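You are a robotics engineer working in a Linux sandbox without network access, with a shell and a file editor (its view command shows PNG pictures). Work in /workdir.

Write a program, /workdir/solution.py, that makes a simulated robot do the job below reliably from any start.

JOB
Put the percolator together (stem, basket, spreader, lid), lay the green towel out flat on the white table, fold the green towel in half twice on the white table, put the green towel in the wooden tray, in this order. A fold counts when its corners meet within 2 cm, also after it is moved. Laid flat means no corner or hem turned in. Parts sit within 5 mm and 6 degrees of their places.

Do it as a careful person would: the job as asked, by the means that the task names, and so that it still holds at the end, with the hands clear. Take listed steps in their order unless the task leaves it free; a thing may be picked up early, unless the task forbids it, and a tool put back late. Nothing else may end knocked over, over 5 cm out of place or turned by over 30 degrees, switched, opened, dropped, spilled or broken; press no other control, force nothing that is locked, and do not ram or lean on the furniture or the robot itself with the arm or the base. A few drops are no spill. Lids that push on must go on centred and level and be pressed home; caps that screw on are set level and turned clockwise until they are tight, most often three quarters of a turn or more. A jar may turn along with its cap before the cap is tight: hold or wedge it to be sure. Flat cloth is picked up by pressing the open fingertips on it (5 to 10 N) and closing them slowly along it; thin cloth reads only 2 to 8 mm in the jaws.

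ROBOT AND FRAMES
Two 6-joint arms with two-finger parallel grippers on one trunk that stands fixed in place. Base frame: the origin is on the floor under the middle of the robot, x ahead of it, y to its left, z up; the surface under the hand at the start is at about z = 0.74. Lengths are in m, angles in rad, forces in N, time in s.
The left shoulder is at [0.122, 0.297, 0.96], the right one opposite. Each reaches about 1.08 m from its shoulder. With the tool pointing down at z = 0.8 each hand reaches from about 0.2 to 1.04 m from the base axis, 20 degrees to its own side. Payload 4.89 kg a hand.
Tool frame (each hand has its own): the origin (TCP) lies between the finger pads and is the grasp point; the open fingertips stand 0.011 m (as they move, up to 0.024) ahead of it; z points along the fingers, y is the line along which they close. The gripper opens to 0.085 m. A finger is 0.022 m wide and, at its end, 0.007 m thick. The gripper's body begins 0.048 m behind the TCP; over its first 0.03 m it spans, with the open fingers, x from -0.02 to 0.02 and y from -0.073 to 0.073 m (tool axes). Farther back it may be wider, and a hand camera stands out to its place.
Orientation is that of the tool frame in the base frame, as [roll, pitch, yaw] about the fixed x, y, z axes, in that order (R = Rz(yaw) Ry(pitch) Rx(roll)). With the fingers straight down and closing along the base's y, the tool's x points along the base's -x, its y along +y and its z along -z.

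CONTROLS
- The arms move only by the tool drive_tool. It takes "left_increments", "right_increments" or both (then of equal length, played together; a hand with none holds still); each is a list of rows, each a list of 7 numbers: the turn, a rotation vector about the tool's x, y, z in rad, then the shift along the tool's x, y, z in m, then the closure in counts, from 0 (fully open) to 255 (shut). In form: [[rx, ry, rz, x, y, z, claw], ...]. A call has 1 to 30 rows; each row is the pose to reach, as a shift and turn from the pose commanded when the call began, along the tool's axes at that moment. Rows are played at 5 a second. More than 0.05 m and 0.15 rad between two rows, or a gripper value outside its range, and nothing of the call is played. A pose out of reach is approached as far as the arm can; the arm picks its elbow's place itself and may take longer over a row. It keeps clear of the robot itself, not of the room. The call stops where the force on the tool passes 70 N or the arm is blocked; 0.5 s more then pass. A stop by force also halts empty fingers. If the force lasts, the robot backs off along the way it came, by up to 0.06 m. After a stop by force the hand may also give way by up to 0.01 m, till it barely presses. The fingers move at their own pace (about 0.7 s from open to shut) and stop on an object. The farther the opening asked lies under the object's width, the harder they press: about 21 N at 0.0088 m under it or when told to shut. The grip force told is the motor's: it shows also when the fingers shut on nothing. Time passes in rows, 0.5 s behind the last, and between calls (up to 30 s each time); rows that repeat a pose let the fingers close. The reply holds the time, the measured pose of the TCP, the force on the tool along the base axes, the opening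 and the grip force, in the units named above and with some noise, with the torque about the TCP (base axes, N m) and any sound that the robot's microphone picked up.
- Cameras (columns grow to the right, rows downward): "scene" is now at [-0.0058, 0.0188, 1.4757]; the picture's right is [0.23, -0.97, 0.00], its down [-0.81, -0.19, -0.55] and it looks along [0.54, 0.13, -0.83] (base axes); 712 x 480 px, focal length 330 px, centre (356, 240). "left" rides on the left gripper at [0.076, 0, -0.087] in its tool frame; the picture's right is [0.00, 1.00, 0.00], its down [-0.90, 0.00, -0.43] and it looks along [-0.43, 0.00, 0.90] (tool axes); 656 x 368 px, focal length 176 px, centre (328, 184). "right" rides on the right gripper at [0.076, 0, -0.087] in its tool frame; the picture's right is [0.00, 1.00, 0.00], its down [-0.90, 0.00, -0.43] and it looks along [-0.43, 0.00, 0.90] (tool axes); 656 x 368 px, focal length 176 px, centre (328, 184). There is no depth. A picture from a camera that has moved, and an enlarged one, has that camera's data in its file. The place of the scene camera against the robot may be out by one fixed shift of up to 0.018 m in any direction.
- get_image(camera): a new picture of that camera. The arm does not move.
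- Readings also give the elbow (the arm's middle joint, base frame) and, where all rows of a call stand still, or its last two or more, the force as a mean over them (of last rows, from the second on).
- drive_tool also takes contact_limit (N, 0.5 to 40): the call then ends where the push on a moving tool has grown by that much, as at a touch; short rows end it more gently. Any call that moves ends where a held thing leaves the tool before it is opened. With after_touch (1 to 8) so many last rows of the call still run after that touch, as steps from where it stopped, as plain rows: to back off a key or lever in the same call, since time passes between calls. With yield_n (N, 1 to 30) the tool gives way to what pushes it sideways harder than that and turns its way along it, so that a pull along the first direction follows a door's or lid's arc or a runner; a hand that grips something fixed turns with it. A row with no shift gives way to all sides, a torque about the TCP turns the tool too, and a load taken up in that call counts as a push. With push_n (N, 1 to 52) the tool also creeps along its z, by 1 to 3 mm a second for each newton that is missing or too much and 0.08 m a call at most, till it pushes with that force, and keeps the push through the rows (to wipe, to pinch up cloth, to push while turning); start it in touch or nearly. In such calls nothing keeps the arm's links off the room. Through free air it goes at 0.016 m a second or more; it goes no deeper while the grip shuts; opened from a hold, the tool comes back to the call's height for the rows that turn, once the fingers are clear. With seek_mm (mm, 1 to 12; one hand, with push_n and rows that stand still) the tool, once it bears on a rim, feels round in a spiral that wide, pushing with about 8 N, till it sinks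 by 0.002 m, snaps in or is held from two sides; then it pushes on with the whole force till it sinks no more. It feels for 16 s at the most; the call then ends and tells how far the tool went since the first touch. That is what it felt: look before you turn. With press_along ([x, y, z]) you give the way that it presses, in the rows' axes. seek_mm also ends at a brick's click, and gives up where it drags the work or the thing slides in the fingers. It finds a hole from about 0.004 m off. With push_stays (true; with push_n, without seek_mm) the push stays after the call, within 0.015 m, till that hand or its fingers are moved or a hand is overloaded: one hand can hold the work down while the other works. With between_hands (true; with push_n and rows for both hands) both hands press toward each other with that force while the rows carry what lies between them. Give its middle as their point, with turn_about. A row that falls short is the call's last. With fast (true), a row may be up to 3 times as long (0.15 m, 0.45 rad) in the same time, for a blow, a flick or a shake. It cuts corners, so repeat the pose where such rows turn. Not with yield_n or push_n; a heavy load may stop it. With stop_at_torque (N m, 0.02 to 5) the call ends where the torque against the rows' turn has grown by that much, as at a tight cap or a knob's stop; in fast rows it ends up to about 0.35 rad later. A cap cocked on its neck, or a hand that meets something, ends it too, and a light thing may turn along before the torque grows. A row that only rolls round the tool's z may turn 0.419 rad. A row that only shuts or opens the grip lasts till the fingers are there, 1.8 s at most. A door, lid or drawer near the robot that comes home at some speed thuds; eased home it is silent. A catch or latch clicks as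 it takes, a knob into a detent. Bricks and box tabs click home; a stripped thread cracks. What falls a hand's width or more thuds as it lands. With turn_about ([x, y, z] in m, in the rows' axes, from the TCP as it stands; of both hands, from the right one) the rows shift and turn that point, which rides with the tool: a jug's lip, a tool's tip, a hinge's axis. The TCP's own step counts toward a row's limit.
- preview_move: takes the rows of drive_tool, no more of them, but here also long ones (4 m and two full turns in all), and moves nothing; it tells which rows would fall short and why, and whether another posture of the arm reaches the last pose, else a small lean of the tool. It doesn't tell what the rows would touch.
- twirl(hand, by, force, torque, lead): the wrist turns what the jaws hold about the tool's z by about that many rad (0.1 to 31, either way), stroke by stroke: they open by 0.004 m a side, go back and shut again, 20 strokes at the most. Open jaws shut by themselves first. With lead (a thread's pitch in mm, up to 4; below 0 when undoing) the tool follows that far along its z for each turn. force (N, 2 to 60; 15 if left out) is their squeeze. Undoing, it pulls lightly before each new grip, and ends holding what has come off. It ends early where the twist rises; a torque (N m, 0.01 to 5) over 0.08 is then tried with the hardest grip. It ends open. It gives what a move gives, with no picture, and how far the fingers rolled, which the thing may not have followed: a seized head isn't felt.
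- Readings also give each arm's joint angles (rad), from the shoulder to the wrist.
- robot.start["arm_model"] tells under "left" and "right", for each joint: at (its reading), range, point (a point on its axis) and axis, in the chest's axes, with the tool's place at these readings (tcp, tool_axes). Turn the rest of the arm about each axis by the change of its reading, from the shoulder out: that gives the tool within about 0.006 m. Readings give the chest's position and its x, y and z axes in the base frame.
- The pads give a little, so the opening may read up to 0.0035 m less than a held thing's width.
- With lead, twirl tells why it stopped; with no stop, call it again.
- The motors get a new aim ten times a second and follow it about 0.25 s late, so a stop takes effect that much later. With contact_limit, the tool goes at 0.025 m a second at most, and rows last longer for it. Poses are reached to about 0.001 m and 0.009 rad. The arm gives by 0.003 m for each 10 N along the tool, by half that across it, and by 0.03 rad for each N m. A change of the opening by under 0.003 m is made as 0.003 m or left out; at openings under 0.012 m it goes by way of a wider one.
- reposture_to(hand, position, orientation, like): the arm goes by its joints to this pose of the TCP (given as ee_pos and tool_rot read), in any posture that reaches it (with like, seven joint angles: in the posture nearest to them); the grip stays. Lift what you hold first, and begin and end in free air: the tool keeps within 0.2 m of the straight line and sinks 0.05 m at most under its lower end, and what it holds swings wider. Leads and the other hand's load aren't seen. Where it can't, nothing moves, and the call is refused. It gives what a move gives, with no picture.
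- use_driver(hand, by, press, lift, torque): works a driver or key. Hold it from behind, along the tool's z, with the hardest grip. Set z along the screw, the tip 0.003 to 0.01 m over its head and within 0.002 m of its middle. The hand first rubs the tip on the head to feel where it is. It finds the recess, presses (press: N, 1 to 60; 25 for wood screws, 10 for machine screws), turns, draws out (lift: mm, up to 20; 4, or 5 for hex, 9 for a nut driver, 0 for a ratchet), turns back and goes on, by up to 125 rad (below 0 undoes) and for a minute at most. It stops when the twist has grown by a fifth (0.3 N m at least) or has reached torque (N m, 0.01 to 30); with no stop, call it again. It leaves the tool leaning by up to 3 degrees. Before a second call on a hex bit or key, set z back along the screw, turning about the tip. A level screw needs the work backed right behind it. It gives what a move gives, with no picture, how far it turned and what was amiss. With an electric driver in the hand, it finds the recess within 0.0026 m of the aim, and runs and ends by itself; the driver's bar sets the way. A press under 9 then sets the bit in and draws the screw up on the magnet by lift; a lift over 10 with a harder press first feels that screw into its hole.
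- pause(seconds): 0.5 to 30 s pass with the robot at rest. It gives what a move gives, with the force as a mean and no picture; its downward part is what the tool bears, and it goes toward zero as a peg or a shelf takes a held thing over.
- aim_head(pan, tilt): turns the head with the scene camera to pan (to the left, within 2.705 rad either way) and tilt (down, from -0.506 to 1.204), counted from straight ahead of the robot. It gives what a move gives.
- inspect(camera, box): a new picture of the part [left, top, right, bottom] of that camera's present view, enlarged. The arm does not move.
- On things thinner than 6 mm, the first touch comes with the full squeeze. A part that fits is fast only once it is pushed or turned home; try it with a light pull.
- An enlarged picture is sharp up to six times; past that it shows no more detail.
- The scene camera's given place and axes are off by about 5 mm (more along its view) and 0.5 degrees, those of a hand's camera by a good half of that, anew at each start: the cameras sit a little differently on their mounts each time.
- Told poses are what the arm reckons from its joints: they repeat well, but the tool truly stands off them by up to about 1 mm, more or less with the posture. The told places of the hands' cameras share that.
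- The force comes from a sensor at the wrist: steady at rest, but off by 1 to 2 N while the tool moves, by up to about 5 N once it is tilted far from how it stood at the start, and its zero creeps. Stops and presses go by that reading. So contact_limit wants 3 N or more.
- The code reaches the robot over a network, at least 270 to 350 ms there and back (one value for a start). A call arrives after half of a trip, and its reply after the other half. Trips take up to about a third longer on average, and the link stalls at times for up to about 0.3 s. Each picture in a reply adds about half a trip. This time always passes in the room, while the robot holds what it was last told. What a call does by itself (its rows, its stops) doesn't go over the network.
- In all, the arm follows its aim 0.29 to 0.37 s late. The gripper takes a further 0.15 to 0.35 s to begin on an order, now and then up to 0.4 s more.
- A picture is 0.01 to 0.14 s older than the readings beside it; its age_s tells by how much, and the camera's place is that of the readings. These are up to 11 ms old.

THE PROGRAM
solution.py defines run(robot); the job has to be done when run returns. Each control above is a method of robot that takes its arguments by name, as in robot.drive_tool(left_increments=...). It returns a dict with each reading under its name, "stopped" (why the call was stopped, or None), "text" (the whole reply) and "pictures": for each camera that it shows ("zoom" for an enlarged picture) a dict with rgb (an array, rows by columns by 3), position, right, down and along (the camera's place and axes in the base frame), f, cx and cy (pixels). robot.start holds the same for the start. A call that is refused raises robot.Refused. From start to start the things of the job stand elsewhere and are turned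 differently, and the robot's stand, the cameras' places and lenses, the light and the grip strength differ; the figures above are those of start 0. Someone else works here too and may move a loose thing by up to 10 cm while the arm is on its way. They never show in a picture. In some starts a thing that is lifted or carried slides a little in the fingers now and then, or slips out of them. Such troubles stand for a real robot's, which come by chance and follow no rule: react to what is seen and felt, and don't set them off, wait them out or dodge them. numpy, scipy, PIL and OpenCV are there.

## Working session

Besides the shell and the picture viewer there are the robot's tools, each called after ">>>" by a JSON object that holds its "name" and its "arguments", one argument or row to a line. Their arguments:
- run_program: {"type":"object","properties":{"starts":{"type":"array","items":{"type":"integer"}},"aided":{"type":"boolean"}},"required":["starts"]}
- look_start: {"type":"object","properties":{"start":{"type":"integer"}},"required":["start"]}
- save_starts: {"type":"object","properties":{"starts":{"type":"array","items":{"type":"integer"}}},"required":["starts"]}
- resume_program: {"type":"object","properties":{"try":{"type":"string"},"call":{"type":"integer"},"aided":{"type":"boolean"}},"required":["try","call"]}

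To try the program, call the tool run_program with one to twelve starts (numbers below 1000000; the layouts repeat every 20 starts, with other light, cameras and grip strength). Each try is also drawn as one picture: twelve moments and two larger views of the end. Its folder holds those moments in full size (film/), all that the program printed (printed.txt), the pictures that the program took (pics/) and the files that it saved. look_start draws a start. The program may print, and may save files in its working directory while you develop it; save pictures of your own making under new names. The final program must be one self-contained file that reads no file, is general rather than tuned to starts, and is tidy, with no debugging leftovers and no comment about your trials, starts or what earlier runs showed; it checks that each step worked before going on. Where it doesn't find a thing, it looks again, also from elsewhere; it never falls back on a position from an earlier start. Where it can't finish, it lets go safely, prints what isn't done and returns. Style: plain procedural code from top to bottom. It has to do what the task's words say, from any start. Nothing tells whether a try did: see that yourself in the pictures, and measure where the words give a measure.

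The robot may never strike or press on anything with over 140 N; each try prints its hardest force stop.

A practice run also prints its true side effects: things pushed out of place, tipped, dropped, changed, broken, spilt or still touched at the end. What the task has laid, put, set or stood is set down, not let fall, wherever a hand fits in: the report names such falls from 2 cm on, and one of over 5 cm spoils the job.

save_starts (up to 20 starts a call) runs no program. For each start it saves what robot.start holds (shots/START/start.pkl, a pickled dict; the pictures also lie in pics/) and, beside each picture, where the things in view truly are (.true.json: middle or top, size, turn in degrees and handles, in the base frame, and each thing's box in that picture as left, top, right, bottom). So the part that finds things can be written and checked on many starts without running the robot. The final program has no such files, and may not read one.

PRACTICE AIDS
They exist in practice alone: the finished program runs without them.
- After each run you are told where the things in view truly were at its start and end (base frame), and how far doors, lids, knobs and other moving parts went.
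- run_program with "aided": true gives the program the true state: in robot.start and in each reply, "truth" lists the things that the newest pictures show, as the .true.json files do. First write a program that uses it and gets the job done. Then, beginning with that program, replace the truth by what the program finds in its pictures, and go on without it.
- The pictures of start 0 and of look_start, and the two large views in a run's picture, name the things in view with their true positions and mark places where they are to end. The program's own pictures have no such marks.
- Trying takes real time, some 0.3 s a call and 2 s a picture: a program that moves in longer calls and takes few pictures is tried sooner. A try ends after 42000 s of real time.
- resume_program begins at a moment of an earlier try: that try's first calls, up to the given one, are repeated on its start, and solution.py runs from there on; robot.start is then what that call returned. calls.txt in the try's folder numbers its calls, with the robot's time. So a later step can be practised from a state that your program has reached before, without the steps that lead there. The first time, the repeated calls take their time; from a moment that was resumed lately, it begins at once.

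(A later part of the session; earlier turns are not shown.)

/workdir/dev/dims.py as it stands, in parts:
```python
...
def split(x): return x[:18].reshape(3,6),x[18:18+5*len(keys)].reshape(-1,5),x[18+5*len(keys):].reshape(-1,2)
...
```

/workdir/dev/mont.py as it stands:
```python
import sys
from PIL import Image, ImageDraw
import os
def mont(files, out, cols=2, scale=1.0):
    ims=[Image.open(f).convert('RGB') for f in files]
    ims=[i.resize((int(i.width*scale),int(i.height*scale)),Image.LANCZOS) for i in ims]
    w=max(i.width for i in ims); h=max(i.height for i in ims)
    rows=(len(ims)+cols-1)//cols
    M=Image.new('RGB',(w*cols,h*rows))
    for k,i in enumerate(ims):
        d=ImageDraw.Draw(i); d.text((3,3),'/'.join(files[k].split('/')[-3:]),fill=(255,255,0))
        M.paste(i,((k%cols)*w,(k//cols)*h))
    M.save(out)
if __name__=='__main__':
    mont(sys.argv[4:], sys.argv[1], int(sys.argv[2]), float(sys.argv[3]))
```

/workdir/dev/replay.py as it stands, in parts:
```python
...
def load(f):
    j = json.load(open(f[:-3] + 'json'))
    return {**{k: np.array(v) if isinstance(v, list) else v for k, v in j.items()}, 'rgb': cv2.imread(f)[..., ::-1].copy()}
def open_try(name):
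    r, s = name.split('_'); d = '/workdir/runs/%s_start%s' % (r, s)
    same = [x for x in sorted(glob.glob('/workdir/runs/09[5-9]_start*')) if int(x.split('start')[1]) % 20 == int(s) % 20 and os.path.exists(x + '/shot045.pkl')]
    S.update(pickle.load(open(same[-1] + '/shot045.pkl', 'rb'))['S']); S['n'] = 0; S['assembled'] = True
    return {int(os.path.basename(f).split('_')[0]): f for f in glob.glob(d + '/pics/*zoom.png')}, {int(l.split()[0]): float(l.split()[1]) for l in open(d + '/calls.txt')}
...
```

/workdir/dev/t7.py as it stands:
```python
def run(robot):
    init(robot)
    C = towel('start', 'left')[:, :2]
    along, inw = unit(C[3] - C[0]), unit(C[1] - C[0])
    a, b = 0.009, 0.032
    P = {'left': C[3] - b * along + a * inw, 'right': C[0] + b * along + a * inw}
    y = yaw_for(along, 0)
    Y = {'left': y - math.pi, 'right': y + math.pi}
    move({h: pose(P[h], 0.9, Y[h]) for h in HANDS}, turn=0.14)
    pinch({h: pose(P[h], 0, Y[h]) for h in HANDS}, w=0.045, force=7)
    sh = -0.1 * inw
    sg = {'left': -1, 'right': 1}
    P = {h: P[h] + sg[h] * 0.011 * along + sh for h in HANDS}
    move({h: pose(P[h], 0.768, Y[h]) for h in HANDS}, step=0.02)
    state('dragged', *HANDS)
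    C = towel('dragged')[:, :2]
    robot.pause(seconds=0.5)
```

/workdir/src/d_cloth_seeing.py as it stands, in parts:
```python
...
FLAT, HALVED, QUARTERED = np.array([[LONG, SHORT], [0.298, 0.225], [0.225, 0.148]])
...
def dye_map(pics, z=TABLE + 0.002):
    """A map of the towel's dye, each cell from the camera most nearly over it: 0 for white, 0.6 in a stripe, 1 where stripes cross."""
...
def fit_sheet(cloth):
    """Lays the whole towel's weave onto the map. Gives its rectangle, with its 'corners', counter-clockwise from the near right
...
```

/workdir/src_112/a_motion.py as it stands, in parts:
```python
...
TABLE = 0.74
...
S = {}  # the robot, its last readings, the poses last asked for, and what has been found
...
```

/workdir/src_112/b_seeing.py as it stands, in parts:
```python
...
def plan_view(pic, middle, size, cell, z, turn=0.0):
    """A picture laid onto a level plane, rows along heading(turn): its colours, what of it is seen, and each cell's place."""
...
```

```bash
cd /workdir; cmp solution.py tmp/final_112.py && echo "solution.py = tested build"; python3 - <<'EOF'
import numpy as np
from scipy.spatial.distance import pdist
C={240:[[436,-211,756],[435,-207,750],[436,-210,747],[436,-212,746]],
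241:[[430,-371,754],[431,-367,748],[433,-367,746],[429,-376,746]],
242:[[385,-256,749],[389,-258,755],[378,-268,747],[397,-277,748]],
243:[[566,-122,753],[569,-116,753],[570,-117,748],[570,-119,746]],
244:[[482,-323,755],[485,-313,752],[488,-314,750],[481,-325,746]],
245:[[493,-270,747],[493,-274,746],[491,-276,752],[490,-268,752]],
246:[[458,-150,753],[461,-145,750],[460,-148,749],[458,-151,747]],
247:[[388,-245,751],[391,-251,752],[386,-250,746],[390,-247,749]],
249:[[540,-317,754],[537,-310,748],[535,-314,748],[535,-317,746]],
251:[[382,-282,751],[384,-287,752],[381,-286,746],[383,-284,749]],
254:[[468,-366,758],[466,-362,749],[470,-366,748],[467,-367,746]],
256:[[540,-239,752],[539,-236,749],[538,-236,748],[540,-240,746]]}
for k,c in C.items(): print(k, pdist(c).round(), 'max %.0f'%pdist(c).max())
EOF
cat dev/replay.py; cat tmp/t7.py; ls runs/112_start242/pics | wc -l
```

```text
solution.py = tested build
240 [ 7.  9. 10.  4.  6.  2.] max 10
241 [ 7.  9.  9.  3.  9. 10.] max 10
242 [ 7. 14. 24. 17. 22. 21.] max 24
243 [7. 8. 9. 5. 8. 3.] max 9
244 [11. 12.  9.  4. 14. 14.] max 14
245 [4. 8. 6. 7. 9. 8.] max 9
246 [7. 5. 6. 3. 7. 4.] max 7
247 [7. 7. 3. 8. 5. 6.] max 8
249 [10.  8.  9.  4.  8.  4.] max 10
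251 [5. 6. 3. 7. 4. 4.] max 7
254 [10. 10. 12.  6.  6.  4.] max 12
256 [4. 5. 6. 1. 5. 5.] max 6
"""replay.py RUN_START size [first last]: top views of all paired looks of an unaided try -> tmp/a.png"""
import sys, glob, json, pickle, os
src = ''.join(open(f).read() for f in sorted(glob.glob('/workdir/src/[a-z]_*.py')))
exec(src); exec(open('/workdir/dev/debug.py').read().split('class _Spy')[0])
def dbg(*a): print(' '.join(_fmt(x) for x in a))
def load(f):
    j = json.load(open(f[:-3] + 'json'))
    return {**{k: np.array(v) if isinstance(v, list) else v for k, v in j.items()}, 'rgb': cv2.imread(f)[..., ::-1].copy()}
def open_try(name):
    r, s = name.split('_'); d = '/workdir/runs/%s_start%s' % (r, s)
    same = [x for x in sorted(glob.glob('/workdir/runs/09[5-9]_start*')) if int(x.split('start')[1]) % 20 == int(s) % 20 and os.path.exists(x + '/shot045.pkl')]
    S.update(pickle.load(open(same[-1] + '/shot045.pkl', 'rb'))['S']); S['n'] = 0; S['assembled'] = True
    return {int(os.path.basename(f).split('_')[0]): f for f in glob.glob(d + '/pics/*zoom.png')}, {int(l.split()[0]): float(l.split()[1]) for l in open(d + '/calls.txt')}
if __name__ == '__main__':
    P, T = open_try(sys.argv[1]); size = float(sys.argv[2]); lo, hi = map(int, sys.argv[3:5]) if sys.argv[3:] else (100, 9999)
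    px, cols, ims = int(os.environ.get('PX', 320)), int(os.environ.get('COLS', 5)), []
    for k in sorted(P):
        if k + 1 in P and lo <= k <= hi:
            pics = [load(P[k]), load(P[k + 1])]; cloth = dye_map(pics)
            if len(cloth['points']) < 500: continue
            print('LOOK', k, T.get(k,0), 'spread %.2f' % cloth['spread'])
            if cloth['spread'] > 0.55 and find_near_hem(cloth) and cloth['spread'] > 0.88: fit_sheet(cloth)
            mid = (cloth['points'].min(0) + cloth['points'].max(0)) / 2
            if cloth['spread'] < 0.52:
                _, sides, ang = cv2.minAreaRect(cloth['points'].astype(np.float32)); find_pack(cloth, math.radians(ang) + QUARTER * (sides[0] > sides[1]))
            v = [plan_view(p, mid, (size, size), size / px, TABLE + 0.002) for p in pics]
            w = [np.where(s, np.linalg.norm(xy - p['position'][:2], axis=2), 9) for (_, s, xy), p in zip(v, pics)]
            im = np.where((w[0] < w[1])[..., None], v[0][0], v[1][0])[::-1, ::-1]
            im = np.ascontiguousarray(np.clip(im * 200 / np.percentile(im, 90), 0, 255).astype(np.uint8))
            cv2.putText(im, '%d @%d %.2f,%.2f' % (k, T.get(k,0), *mid), (3, 14), 0, 0.45, (255, 0, 0), 1); ims.append(im)
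    ims += [0 * ims[0]] * (-len(ims) % cols)
    cv2.imwrite('/workdir/tmp/a.png', np.vstack([np.hstack(ims[i:i + cols]) for i in range(0, len(ims), cols)])[..., ::-1])
import sys
exec(open('/workdir/dev/replay.py').read().split("if __name__")[0])
def dbg(*a): pass
for s in sys.argv[2:]:
    P,T=open_try(sys.argv[1]+'_'+s); ks=sorted(P); out=[]
    tr=load(P[ks[-1]]); cloth=dye_map([tr],TABLE+0.012); packs=[find_pack(cloth,-QUARTER)]
    for k in ks[::-1]:
        if k+1 in P:
            cloth=dye_map([load(P[k]),load(P[k+1])],TABLE+(0.008 if len(packs)<2 else 0.002))
            if len(packs)<2: packs.append(find_pack(cloth,-QUARTER))
            if cloth['spread']>0.88:
                S['stripes']=first_stripes(fit_sheet(cloth),2); break
    print(s,[round(1000*top_falls_short(p),1) for p in packs[::-1]])
174
```

View /workdir/runs/112_start242/film.png

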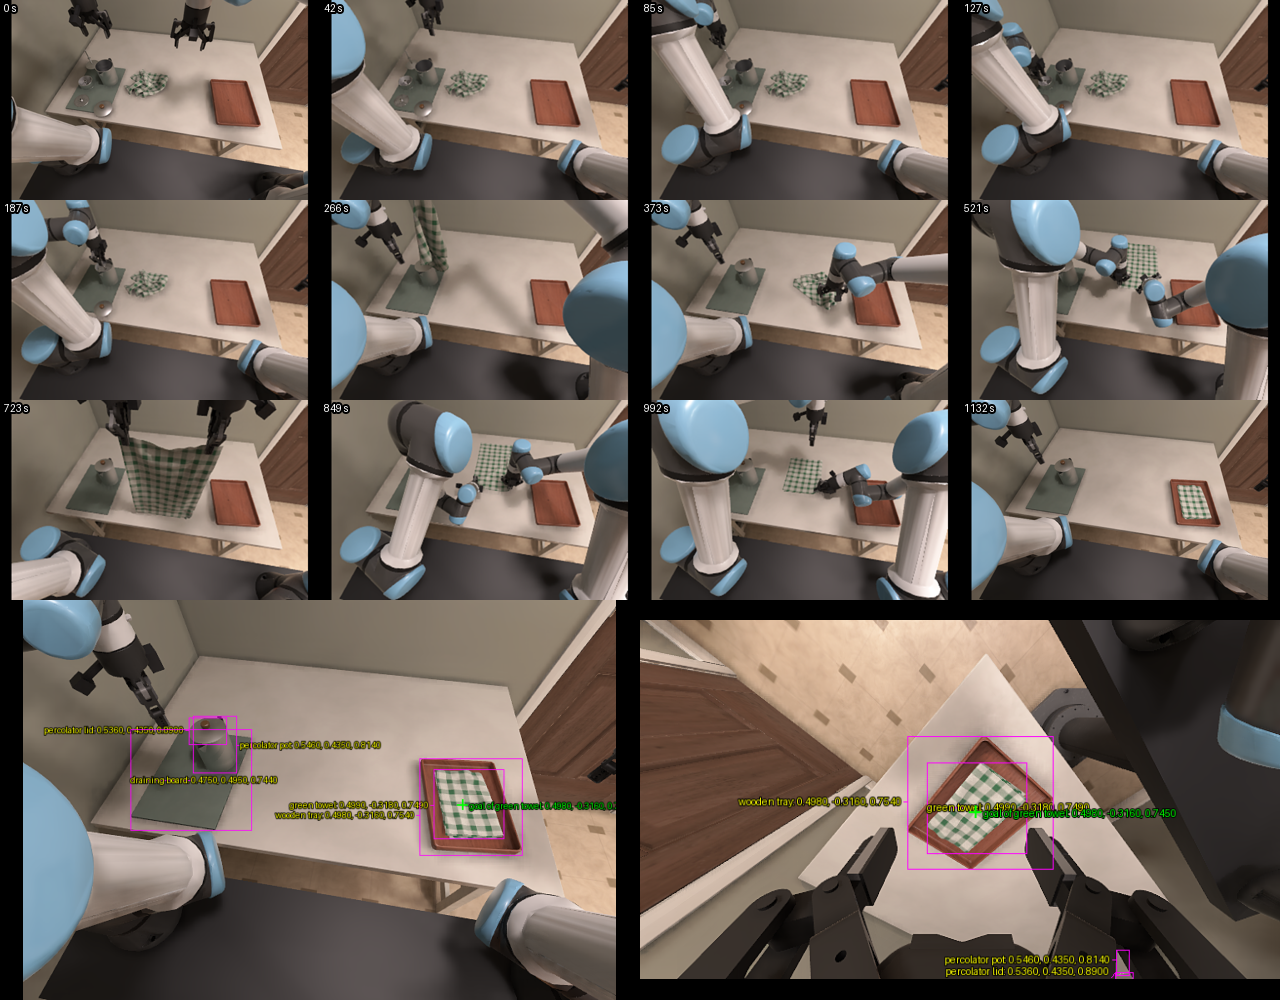

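```bash
cd /workdir; COLS=4 PX=400 python3 dev/replay.py 112_242 0.52 225 9999 | cut -c1-200; python3 tmp/t7.py 112 242
```

```text
LOOK 248 615.4 spread 0.84
  near hem 0.882 [ 0.5487 -0.1316] [0.537  0.1552]
LOOK 288 736.2 spread 0.93
  near hem 0.914 [ 0.5206 -0.1   ] [0.5209 0.1853]
  sheet c0:531 z-740 b0.02 h0.08 s 6 | c0:977 z-740 b0.93 h0.64 s24 | c0:993 z-740 b0.04 h0.07 s 8 | c0:554 z-740 b0.04 h0.05 s15 | None None
LOOK 307 793.6 spread 0.94
  near hem 0.895 [ 0.5545 -0.1205] [0.5649 0.1663]
  sheet c0:568 z-740 b0.01 h0.09 s 4 | c0:1016 z-740 b0.93 h0.66 s20 | c0:1030 z-740 b0.03 h0.09 s 8 | c0:590 z-740 b0.04 h0.14 s15 | None None
LOOK 346 894.1 spread 0.93
  near hem 0.887 [ 0.5414 -0.0892] [0.544  0.1938]
  sheet c0:553 z-740 b0.93 h0.62 s 3 | c0:1007 z-740 b0.00 h0.04 s12 | c0:1014 z-740 b0.05 h0.05 s 8 | c0:579 z-740 b0.09 h0.32 s26 | None None
LOOK 365 956.3 spread 0.94
  near hem 0.891 [ 0.5269 -0.1057] [0.5262 0.1824]
  sheet c0:537 z-740 b0.42 h0.18 s-3 | c0:995 z-740 b0.00 h0.04 s12 | c0:996 z-740 b0.03 h0.09 s 7 | c0:558 z-740 b0.10 h0.18 s16 | None None
LOOK 390 1013.3 spread 0.54
LOOK 405 1056.4 spread 0.47
  pack #0 [295. 291. 228. 229.] fill 0.970
LOOK 416 1082.0 spread 0.46
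  pack #0 [300. 306. 216. 218.] fill 0.970
LOOK 442 0 spread 0.27
  pack #0 [231. 234. 169. 163.] fill 0.962
LOOK 450 0 spread 0.23
  pack #0 [224. 221. 152. 154.] fill 0.953
LOOK 457 0 spread 0.23
  pack #0 [221. 220. 152. 152.] fill 0.961
LOOK 470 0 spread 0.23
  pack #0 [233. 235. 141. 140.] fill 0.962
242 [8.4, 10.9]
```

View /workdir/tmp/a.png

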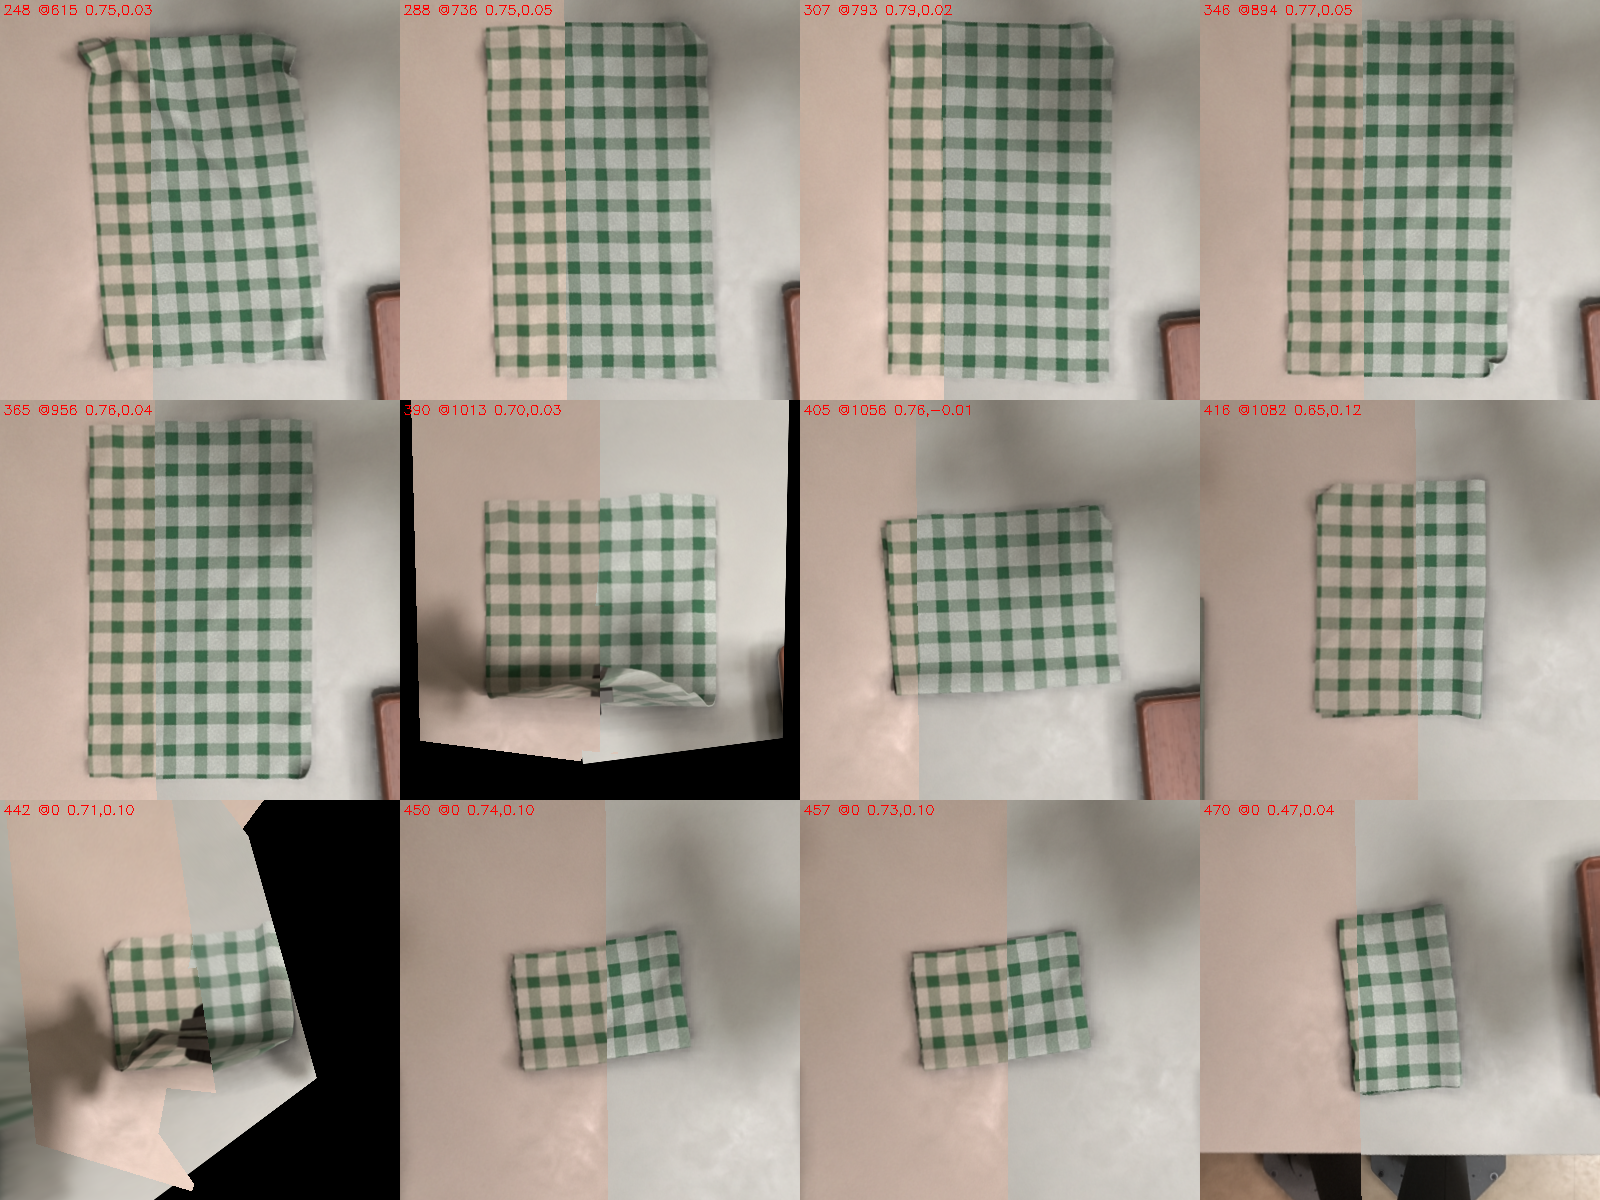

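```bash
cd /workdir; cat > tmp/t11.py <<'EOF'
import sys
exec(open('/workdir/dev/replay.py').read().split("if __name__")[0])
def dbg(*a): pass
def dbg_sheet(rim,tips,hems,short): S['t']=(tips[:,0].round(2),hems.max(1).round(2),(short*1000).round())
def view(pics,mid,size,px):
    v=[plan_view(p,mid,size,size[0]/px,TABLE+0.002) for p in pics]
    w=[np.where(s,np.linalg.norm(xy-p['position'][:2],axis=2),9) for (_,s,xy),p in zip(v,pics)]
    im=np.where((w[0]<w[1])[...,None],v[0][0],v[1][0])[::-1,::-1]
    return np.ascontiguousarray(np.clip(im*200/np.percentile(im,90),0,255).astype(np.uint8))
ims=[]
for s in sys.argv[2:]:
    P,T=open_try(sys.argv[1]+'_'+s)
    for k in sorted(P)[::-1]:
        if k+1 in P:
            pics=[load(P[k]),load(P[k+1])]; cloth=dye_map(pics)
            if cloth['spread']>0.88:
                sh=fit_sheet(cloth); print(s,k,*S['t'])
                im=cv2.resize(view(pics,sh['at'],(0.52,0.36),390),(270,390)); cv2.putText(im,s,(3,14),0,0.5,(255,0,0),1); ims.append(im); break
ims+=[0*ims[0]]*(-len(ims)%6)
cv2.imwrite('/workdir/tmp/a.png',np.vstack([np.hstack(ims[i:i+6]) for i in range(0,len(ims),6)])[...,::-1])
EOF
python3 tmp/t11.py 112 240 241 242 243 244 245 246 247 249 251 254 256
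```

```text
240 254 [0.02 0.01 0.03 0.01] [0.03 0.09 0.04 0.03] [ 7. 15.  6. 11.]
241 305 [0.01 0.01 0.01 0.03] [0.03 0.07 0.07 0.03] [ 3.  8. 12.  8.]
242 365 [0.42 0.   0.03 0.1 ] [0.18 0.04 0.09 0.18] [-3. 13.  7. 16.]
243 284 [0.   0.07 0.01 0.02] [0.05 0.05 0.05 0.04] [10.  8. 10.  1.]
244 258 [0.01 0.04 0.03 0.02] [0.04 0.07 0.04 0.03] [10.  4. 14.  4.]
245 308 [0.04 0.08 0.02 0.01] [0.07 0.04 0.04 0.1 ] [ 6.  9. 12. 10.]
246 256 [0.01 0.02 0.01 0.01] [0.04 0.05 0.04 0.04] [4. 6. 9. 7.]
247 326 [0.17 0.   0.17 0.03] [0.1  0.04 0.07 0.06] [8. 5. 8. 9.]
249 279 [0.01 0.01 0.02 0.02] [0.06 0.04 0.06 0.05] [ 7. 11.  6. 10.]
251 392 [0.35 0.   0.02 0.05] [0.16 0.03 0.09 0.12] [-1. 11.  5. 12.]
254 259 [0.   0.02 0.01 0.04] [0.03 0.07 0.09 0.06] [ 4.  5. 10. -2.]
256 258 [0.01 0.04 0.08 0.05] [0.05 0.22 0.12 0.04] [14.  7. 16.  3.]
```

View /workdir/tmp/a.png

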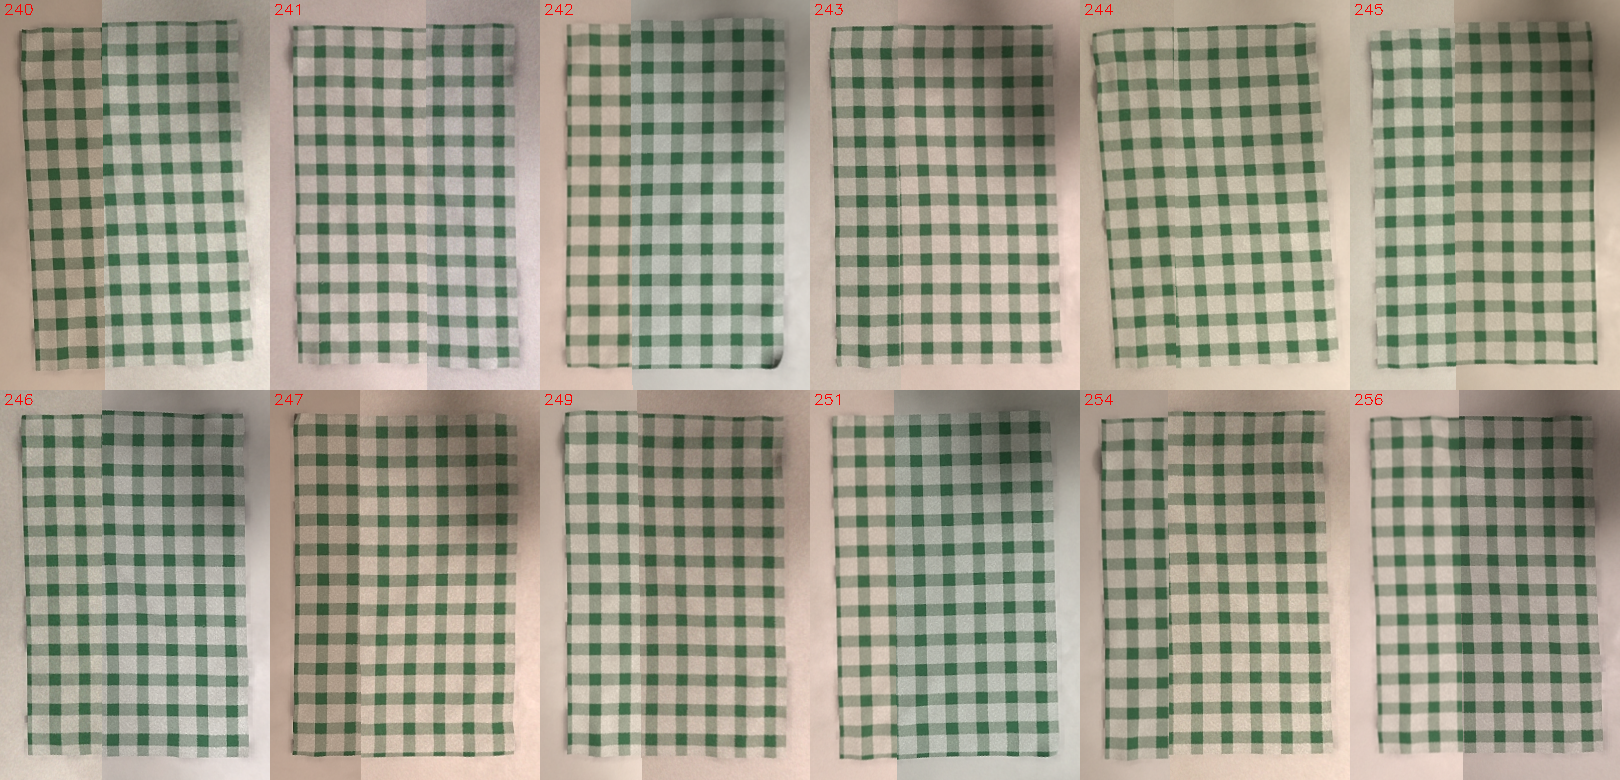

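```bash
cd /workdir; python3 - <<'EOF'
import glob,re
import numpy as np
rows=[];n=0
for f in sorted(glob.glob('runs/09[5-9]_*/log.txt')+glob.glob('runs/10[0-5]_*/log.txt')):
    L=open(f).read().splitlines()
    for i,l in enumerate(L):
        if ' FLAT ' in l and ' sheet ' in L[i-1]:
            cs=re.findall(r'c(\d): ?(\d+) z ?(-?\d+) b(-?[\d.]+) h([\d.]+)',L[i-1])
            if len(cs)<4: continue
            half=next((L[j-1] for j in range(i,len(L)) if 'TURN OVER' in L[j] or ' LOOK ' in L[j]),'')
            m=re.search(r'(\[\[.*\]\])',half)
            if not m: continue
            C=np.array(eval(m[1]),float); n+=1
            for k,c in enumerate(cs):
                gap=np.linalg.norm(C[int(c[0])]-C[int(cs[k^1][0])])
                rows.append((f[5:17],'NR FR FL NL'.split()[k],int(c[0]),int(c[1]),int(c[2]),float(c[3]),round(gap)))
print(n,'flat towels; name, place, corner, offset, height, tip, gap after first fold')
for r in sorted(rows,key=lambda r:-r[5]):
    if r[5]>0.2 or r[4]>13 or r[6]>15: print(*r)
EOF
```

```text
49 flat towels; name, place, corner, offset, height, tip, gap after first fold
097_start153 FR 1 5 1 0.68 7
105_start220 FL 3 5 1 0.46 7
105_start232 NL 1 1 1 0.46 20
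097_start154 FL 3 4 1 0.36 8
105_start231 NR 3 0 1 0.29 7
098_start169 NL 1 0 1 0.28 16
099_start188 FL 3 3 1 0.22 6
098_start168 FR 1 7 11 0.21 6
097_start143 NL 1 6 17 0.18 4
099_start198 NL 3 7 15 0.17 14
097_start153 NL 3 0 4 0.1 23
097_start159 NL 1 1 1 0.07 27
105_start232 FR 3 4 11 0.06 17
097_start145 NL 1 10 23 0.05 3
097_start159 FL 0 1 1 0.04 27
098_start169 FL 0 1 1 0.04 16
098_start173 NL 1 2 16 0.04 6
099_start194 FL 3 6 8 0.04 17
105_start232 FL 0 1 1 0.03 20
097_start148 FL 0 0 4 0.02 19
097_start148 NL 1 0 1 0.01 19
097_start153 FL 2 1 3 0.0 23
099_start194 NL 2 1 1 0.0 17
105_start232 NR 2 1 3 0.0 17
```

```bash
cd /workdir; grep -nE "dbg|truth|pickle|open\(|imwrite|time\.|trial|earlier run|start [0-9]" solution.py; echo "--- comments"; grep -n "#" solution.py | grep -v -- "-----" | cut -c1-170; echo "--- prints"; grep -n "print(" solution.py; echo "--- earlier uses of these starts"; ls runs | grep -E "start(24[0-9]|25[0-9])$" | grep -v "^112_"; cmp solution.py tmp/final_112.py && echo same
```

```text
--- comments
24:S = {}  # the robot, its last readings, the poses last asked for, and what has been found
206:            if lost and again and S.get('assembled') and has_cloth(lost[2]):  # cloth has only settled in the jaws
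338:# A shape is its edges' points and tangents in its own frame. Its place is
339:# [x, y, z of its base, slope of its axis toward x, toward y, turn about the axis].
517:# rings: the circular edges. top: the height of the rod, tube, hub or knob that the part is held by; thick: its
518:# diameter; deep: how far the fingers reach down it; lean: how far they may lean; seat: its base over the pot's.
784:# It lies on its foot's rim and its tip. The place of such a stem is under the middle of its foot, with the tip toward x.
893:# The towel is checked. Along two of its hems runs the edge of a green stripe; the other two are white.
896:GREEN_HEM, WHITE_HEM = -0.003, 0.02  # from such a hem to the middle of the nearest stripe
1061:# A hold tells how the cloth is carried: 'way' is the bearing along which it would be laid down, with the cloth
1062:# trailing behind; 'hands' gives each hand's distance to the left of that line, and its yaw counted from it.
1360:# A pinch holds a pleat, which seldom opens well when it is let go; an edge that lies flat between the pads does.
1361:# A step gives each hand's pose and opening.
1461:INSET_ALONG, INSET_ACROSS = 0.032, 0.011  # where a corner is pinched: along one hem, and in from it
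1462:DRAG = 0.15  # how far the towel is drawn toward the robot before the first fold
1669:# A pack is the rectangle that the folded towel covers. Its spine is the newest fold, and runs along its longer side.
--- prints
1946:        print(f'The hands could not be taken away: {trouble}')
1958:        print('The job is done.')
1960:        print(f'Stopped, because {trouble}. Not done: {", ".join(to_do)}.')
--- earlier uses of these starts
same
```

>>> {"name": "run_program", "arguments": {
  "starts": [248,250,252,253,255,257,258,259]
}}

```text
start 248: the program ran to its end; ended at 1314 s after 497 calls; force stops 0; side effects: none; picture: runs/113_start248/film.png
truly, at the start (base frame, m): pump stem middle [0.787, 0.689, 0.811], turned 74.0 degrees; coffee basket middle [0.643, 0.685, 0.769], turned 94.0 degrees; spreader disc middle [0.496, 0.708, 0.757], turned -25.0 degrees; percolator lid middle [0.466, 0.507, 0.767], turned -52.0 degrees; green towel middle [0.691, 0.305, 0.757], its own corners [[0.668, 0.431, 0.741], [0.603, 0.334, 0.741], [0.771, 0.244, 0.741], [0.737, 0.423, 0.741]], 31% lying open; white table top [0.825, 0.195, 0.74], turned -90.0 degrees; linen tray top [0.609, -0.187, 0.745], turned -79.0 degrees; percolator pot middle [0.696, 0.535, 0.814], turned -90.0 degrees; draining board middle [0.625, 0.595, 0.744], turned -90.0 degrees; wooden tray middle [0.609, -0.187, 0.754], turned -79.0 degrees
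truly, at the end (base frame, m): pump stem middle [0.683, 0.534, 0.815], turned 73.0 degrees; coffee basket middle [0.682, 0.533, 0.833], turned 90.0 degrees; spreader disc middle [0.682, 0.533, 0.861], turned -32.0 degrees; percolator lid middle [0.684, 0.534, 0.89], turned -50.0 degrees; green towel middle [0.615, -0.179, 0.749], its own corners [[0.493, -0.136, 0.749], [0.491, -0.141, 0.749], [0.491, -0.142, 0.754], [0.496, -0.133, 0.75]], 26% lying open; white table top [0.825, 0.195, 0.74], turned -90.0 degrees; linen tray top [0.609, -0.187, 0.745], turned -79.0 degrees; percolator pot middle [0.695, 0.534, 0.814], turned -90.0 degrees; draining board middle [0.625, 0.595, 0.744], turned -90.0 degrees; wooden tray middle [0.609, -0.187, 0.754], turned -79.0 degrees
The job is done.

start 250: the program ran to its end; ended at 1715 s after 656 calls; force stops 0; side effects: none; picture: runs/113_start250/film.png
truly, at the start (base frame, m): pump stem middle [0.718, 0.567, 0.811], turned -101.0 degrees; coffee basket middle [0.578, 0.563, 0.769], turned -90.0 degrees; spreader disc middle [0.438, 0.585, 0.757], turned 61.0 degrees; percolator lid middle [0.47, 0.433, 0.767], turned -90.0 degrees; green towel middle [0.641, 0.205, 0.757], its own corners [[0.618, 0.331, 0.741], [0.553, 0.234, 0.741], [0.721, 0.144, 0.741], [0.687, 0.323, 0.741]], 31% lying open; white table top [0.775, 0.095, 0.74], turned -90.0 degrees; linen tray top [0.68, -0.302, 0.745], turned -114.0 degrees; percolator pot middle [0.646, 0.435, 0.814], turned -90.0 degrees; draining board middle [0.575, 0.495, 0.744], turned -90.0 degrees; wooden tray middle [0.68, -0.302, 0.754], turned -114.0 degrees
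truly, at the end (base frame, m): pump stem middle [0.635, 0.433, 0.815], turned -102.0 degrees; coffee basket middle [0.634, 0.433, 0.833], turned -89.0 degrees; spreader disc middle [0.634, 0.433, 0.861], turned 56.0 degrees; percolator lid middle [0.635, 0.435, 0.89], turned -90.0 degrees; green towel middle [0.684, -0.304, 0.749], its own corners [[0.613, -0.194, 0.753], [0.617, -0.201, 0.754], [0.608, -0.201, 0.748], [0.61, -0.197, 0.75]], 26% lying open; white table top [0.775, 0.095, 0.74], turned -90.0 degrees; linen tray top [0.68, -0.302, 0.745], turned -114.0 degrees; percolator pot middle [0.646, 0.435, 0.814], turned -90.0 degrees; draining board middle [0.575, 0.495, 0.744], turned -90.0 degrees; wooden tray middle [0.68, -0.302, 0.754], turned -114.0 degrees
The job is done.

start 252: the program ran to its end; ended at 423 s after 210 calls; force stops 0; side effects: none; picture: runs/113_start252/film.png
truly, at the start (base frame, m): pump stem middle [0.611, 0.521, 0.811], turned 158.0 degrees; coffee basket middle [0.482, 0.582, 0.767], turned 80.0 degrees; spreader disc middle [0.314, 0.514, 0.757], turned -69.0 degrees; percolator lid middle [0.376, 0.305, 0.765], turned -97.0 degrees; green towel middle [0.541, 0.155, 0.757], its own corners [[0.517, 0.282, 0.741], [0.453, 0.184, 0.741], [0.621, 0.094, 0.741], [0.587, 0.273, 0.741]], 31% lying open; white table top [0.675, 0.045, 0.74], turned -90.0 degrees; linen tray top [0.484, -0.352, 0.745], turned -97.0 degrees; percolator pot middle [0.545, 0.385, 0.814], turned -90.0 degrees; draining board middle [0.475, 0.445, 0.744], turned -90.0 degrees; wooden tray middle [0.484, -0.352, 0.754], turned -97.0 degrees
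truly, at the end (base frame, m): pump stem middle [0.532, 0.387, 0.815], turned 170.0 degrees; coffee basket middle [0.532, 0.388, 0.833], turned 75.0 degrees; spreader disc middle [0.532, 0.388, 0.861], turned -74.0 degrees; percolator lid middle [0.534, 0.383, 0.896], turned -98.0 degrees; green towel middle [0.541, 0.155, 0.757], its own corners [[0.517, 0.282, 0.741], [0.453, 0.184, 0.741], [0.621, 0.094, 0.741], [0.587, 0.273, 0.741]], 31% lying open; white table top [0.675, 0.045, 0.74], turned -90.0 degrees; linen tray top [0.484, -0.352, 0.745], turned -97.0 degrees; percolator pot middle [0.544, 0.386, 0.814], turned -91.0 degrees; draining board middle [0.475, 0.445, 0.744], turned -90.0 degrees; wooden tray middle [0.484, -0.352, 0.754], turned -97.0 degrees
Stopped, because the pot was not found standing on the table. Not done: put the percolator together, lay the towel flat, fold the towel twice, put the towel in the tray.

start 253: the program ran to its end; ended at 892 s after 358 calls; force stops 0; side effects: none; picture: runs/113_start253/film.png
truly, at the start (base frame, m): pump stem middle [0.713, 0.628, 0.81], turned -153.0 degrees; coffee basket middle [0.561, 0.667, 0.769], turned -105.0 degrees; spreader disc middle [0.359, 0.645, 0.757], turned 116.0 degrees; percolator lid middle [0.385, 0.451, 0.767], turned -161.0 degrees; green towel middle [0.591, 0.255, 0.757], its own corners [[0.568, 0.381, 0.741], [0.503, 0.284, 0.741], [0.671, 0.194, 0.741], [0.637, 0.373, 0.741]], 31% lying open; white table top [0.725, 0.145, 0.74], turned -90.0 degrees; linen tray top [0.586, -0.298, 0.745], turned -78.0 degrees
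truly, at the end (base frame, m): pump stem middle [0.584, 0.485, 0.815], turned -155.0 degrees; coffee basket middle [0.584, 0.485, 0.833], turned -122.0 degrees; spreader disc middle [0.584, 0.484, 0.861], turned 116.0 degrees; percolator lid middle [0.585, 0.485, 0.89], turned -156.0 degrees; green towel middle [0.59, -0.296, 0.749], its own corners [[0.467, -0.255, 0.753], [0.467, -0.252, 0.749], [0.468, -0.254, 0.747], [0.468, -0.261, 0.746]], 26% lying open; white table top [0.725, 0.145, 0.74], turned -90.0 degrees; linen tray top [0.586, -0.298, 0.745], turned -78.0 degrees; percolator pot middle [0.596, 0.485, 0.814], turned -90.0 degrees; draining board middle [0.525, 0.545, 0.744], turned -90.0 degrees; wooden tray middle [0.586, -0.298, 0.754], turned -78.0 degrees
The job is done.

start 255: the program ran to its end; ended at 885 s after 356 calls; force stops 0; side effects: none; picture: runs/113_start255/film.png
truly, at the start (base frame, m): pump stem middle [0.644, 0.55, 0.811], turned -96.0 degrees; coffee basket middle [0.528, 0.513, 0.769], turned -90.0 degrees; spreader disc middle [0.414, 0.477, 0.757], turned -148.0 degrees; percolator lid middle [0.395, 0.308, 0.766], turned -20.0 degrees; green towel middle [0.591, 0.155, 0.757], its own corners [[0.568, 0.281, 0.741], [0.503, 0.184, 0.741], [0.671, 0.094, 0.741], [0.637, 0.273, 0.741]], 31% lying open; white table top [0.725, 0.045, 0.74], turned -90.0 degrees; linen tray top [0.596, -0.358, 0.745], turned -64.0 degrees; percolator pot middle [0.596, 0.385, 0.814], turned -90.0 degrees; draining board middle [0.525, 0.445, 0.744], turned -90.0 degrees
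truly, at the end (base frame, m): pump stem middle [0.584, 0.385, 0.815], turned -83.0 degrees; coffee basket middle [0.583, 0.386, 0.833], turned -80.0 degrees; spreader disc middle [0.583, 0.386, 0.861], turned -135.0 degrees; percolator lid middle [0.585, 0.383, 0.89], turned -21.0 degrees; green towel middle [0.6, -0.354, 0.749], its own corners [[0.475, -0.342, 0.759], [0.475, -0.337, 0.751], [0.47, -0.339, 0.747], [0.473, -0.341, 0.746]], 26% lying open; white table top [0.725, 0.045, 0.74], turned -90.0 degrees; linen tray top [0.596, -0.358, 0.745], turned -64.0 degrees; percolator pot middle [0.596, 0.384, 0.814], turned -90.0 degrees; draining board middle [0.525, 0.445, 0.744], turned -90.0 degrees; wooden tray middle [0.596, -0.358, 0.754], turned -64.0 degrees
The job is done.

start 257: the program ran to its end; ended at 852 s after 333 calls; force stops 0; side effects: none; picture: runs/113_start257/film.png
truly, at the start (base frame, m): pump stem middle [0.717, 0.574, 0.809], turned -94.0 degrees; coffee basket middle [0.528, 0.563, 0.769], turned -90.0 degrees; spreader disc middle [0.408, 0.58, 0.757], turned 14.0 degrees; percolator lid middle [0.381, 0.44, 0.767], turned 71.0 degrees; green towel middle [0.591, 0.205, 0.757], its own corners [[0.567, 0.332, 0.741], [0.503, 0.234, 0.741], [0.671, 0.144, 0.741], [0.637, 0.323, 0.741]], 31% lying open; white table top [0.725, 0.095, 0.74], turned -90.0 degrees; linen tray top [0.611, -0.347, 0.745], turned -69.0 degrees; percolator pot middle [0.595, 0.435, 0.814], turned -90.0 degrees; draining board middle [0.525, 0.495, 0.744], turned -90.0 degrees
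truly, at the end (base frame, m): pump stem middle [0.585, 0.434, 0.815], turned -95.0 degrees; coffee basket middle [0.585, 0.434, 0.833], turned -90.0 degrees; spreader disc middle [0.585, 0.433, 0.861], turned 14.0 degrees; percolator lid middle [0.585, 0.435, 0.89], turned 71.0 degrees; green towel middle [0.611, -0.341, 0.749], its own corners [[0.486, -0.318, 0.753], [0.484, -0.314, 0.749], [0.483, -0.318, 0.748], [0.487, -0.319, 0.746]], 26% lying open; white table top [0.725, 0.095, 0.74], turned -90.0 degrees; linen tray top [0.611, -0.347, 0.745], turned -69.0 degrees; percolator pot middle [0.596, 0.435, 0.814], turned -90.0 degrees; draining board middle [0.525, 0.495, 0.744], turned -90.0 degrees; wooden tray middle [0.611, -0.347, 0.754], turned -69.0 degrees
The job is done.

start 258: the program ran to its end; ended at 2319 s after 855 calls; force stops 0; side effects: none; picture: runs/113_start258/film.png
truly, at the start (base frame, m): pump stem middle [0.687, 0.534, 0.809], turned 48.0 degrees; coffee basket middle [0.543, 0.45, 0.769], turned 179.0 degrees; spreader disc middle [0.424, 0.511, 0.757], turned -7.0 degrees; percolator lid middle [0.395, 0.353, 0.767], turned 2.0 degrees; green towel middle [0.591, 0.105, 0.757], its own corners [[0.568, 0.231, 0.741], [0.503, 0.134, 0.741], [0.671, 0.044, 0.741], [0.637, 0.223, 0.741]], 31% lying open; white table top [0.725, -0.005, 0.74], turned -90.0 degrees; linen tray top [0.627, -0.396, 0.745], turned -75.0 degrees; percolator pot middle [0.596, 0.335, 0.814], turned -90.0 degrees; draining board middle [0.525, 0.395, 0.744], turned -90.0 degrees; wooden tray middle [0.627, -0.396, 0.754], turned -75.0 degrees
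truly, at the end (base frame, m): pump stem middle [0.587, 0.334, 0.815], turned 48.0 degrees; coffee basket middle [0.586, 0.335, 0.833], turned 179.0 degrees; spreader disc middle [0.586, 0.335, 0.861], turned -1.0 degrees; percolator lid middle [0.586, 0.335, 0.89], turned 2.0 degrees; green towel middle [0.632, -0.403, 0.752], its own corners [[0.514, -0.372, 0.748], [0.513, -0.374, 0.747], [0.509, -0.364, 0.75], [0.508, -0.363, 0.748]], 24% lying open; white table top [0.725, -0.005, 0.74], turned -90.0 degrees; linen tray top [0.627, -0.396, 0.745], turned -75.0 degrees; percolator pot middle [0.596, 0.335, 0.814], turned -90.0 degrees; draining board middle [0.525, 0.395, 0.744], turned -90.0 degrees; wooden tray middle [0.627, -0.396, 0.754], turned -75.0 degrees
The job is done.

start 259: the program ran to its end; ended at 861 s after 337 calls; force stops 0; side effects: none; picture: runs/113_start259/film.png
truly, at the start (base frame, m): pump stem middle [0.665, 0.479, 0.811], turned -14.0 degrees; coffee basket middle [0.476, 0.462, 0.769], turned 1.0 degrees; spreader disc middle [0.365, 0.465, 0.757], turned 89.0 degrees; percolator lid middle [0.369, 0.301, 0.766], turned -88.0 degrees; green towel middle [0.591, 0.105, 0.757], its own corners [[0.568, 0.231, 0.741], [0.503, 0.134, 0.741], [0.671, 0.044, 0.741], [0.637, 0.223, 0.741]], 31% lying open; white table top [0.725, -0.005, 0.74], turned -90.0 degrees; linen tray top [0.577, -0.395, 0.745], turned -102.0 degrees; percolator pot middle [0.596, 0.335, 0.814], turned -90.0 degrees; draining board middle [0.525, 0.395, 0.744], turned -90.0 degrees; wooden tray middle [0.577, -0.395, 0.754], turned -102.0 degrees
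truly, at the end (base frame, m): pump stem middle [0.584, 0.336, 0.815], turned -15.0 degrees; coffee basket middle [0.584, 0.336, 0.833], turned 1.0 degrees; spreader disc middle [0.584, 0.335, 0.861], turned 89.0 degrees; percolator lid middle [0.585, 0.335, 0.89], turned -88.0 degrees; green towel middle [0.584, -0.395, 0.749], its own corners [[0.489, -0.313, 0.755], [0.49, -0.304, 0.749], [0.489, -0.306, 0.748], [0.491, -0.308, 0.746]], 26% lying open; white table top [0.725, -0.005, 0.74], turned -90.0 degrees; linen tray top [0.577, -0.395, 0.745], turned -102.0 degrees; percolator pot middle [0.596, 0.335, 0.814], turned -90.0 degrees; draining board middle [0.525, 0.395, 0.744], turned -90.0 degrees; wooden tray middle [0.577, -0.395, 0.754], turned -102.0 degrees
The job is done.
```

```bash
cd /workdir; R=runs/113_start252; ls $R/pics/*.png | sed 's/.*\///' | tr '\n' ' ' | cut -c1-900; echo; awk '$1>=98 && $1<=135 {printf "%s:%s%s ", $1,$2,substr($4,1,1)}' $R/calls.txt; python3 dev/mont.py tmp/a.png 4 0.5 $(ls $R/pics/*zoom.png | awk -F/ '{n=$NF+0; if(n>=100 && n<=135) print}' | head -12)
```

```text
000_left.png 000_right.png 000_scene.png 002_left.png 003_right.png 006_zoom.png 008_zoom.png 011_zoom.png 013_zoom.png 016_zoom.png 020_zoom.png 022_zoom.png 025_zoom.png 027_zoom.png 030_zoom.png 032_zoom.png 035_zoom.png 037_zoom.png 040_zoom.png 042_zoom.png 046_zoom.png 049_zoom.png 051_zoom.png 059_zoom.png 071_zoom.png 073_zoom.png 076_zoom.png 078_zoom.png 084_zoom.png 087_zoom.png 089_zoom.png 091_zoom.png 094_zoom.png 096_zoom.png 099_zoom.png 101_zoom.png 104_zoom.png 111_zoom.png 122_zoom.png 124_zoom.png 126_zoom.png 129_zoom.png 136_zoom.png 145_zoom.png 147_zoom.png 150_zoom.png 152_zoom.png 159_zoom.png 161_zoom.png 171_zoom.png 173_zoom.png 175_zoom.png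 178_zoom.png 180_zoom.png 182_zoom.png 184_zoom.png 186_zoom.png 188_zoom.png 191_zoom.png 193_zoom.png 195_zoom.png 197_zoom.png 199_zoom.png 201_zoom.png 204_zoom.png 206_zoom.png 208_zoom.png 210_zoom.png 212_zoom.png 

98:196.7i 99:199.6d 100:199.9i 101:202.3d 102:202.7i 103:208.4d 104:208.8i 105:210.9d 106:213.2d 107:215.4d 108:216.7d 109:220.7d 110:221.0i 111:223.2d 112:225.7d 113:245.1d 114:247.2d 115:248.6d 116:250.4d 117:254.7d 118:255.1i 119:257.4d 120:257.7i 121:260.7d 122:261.1i 123:264.9d 124:265.2i 125:267.3d 126:269.7d 127:272.0d 128:273.4d 129:276.7d 130:277.1i 131:279.5d 132:279.9i 133:282.4d 134:283.8d 135:301.4d 
```

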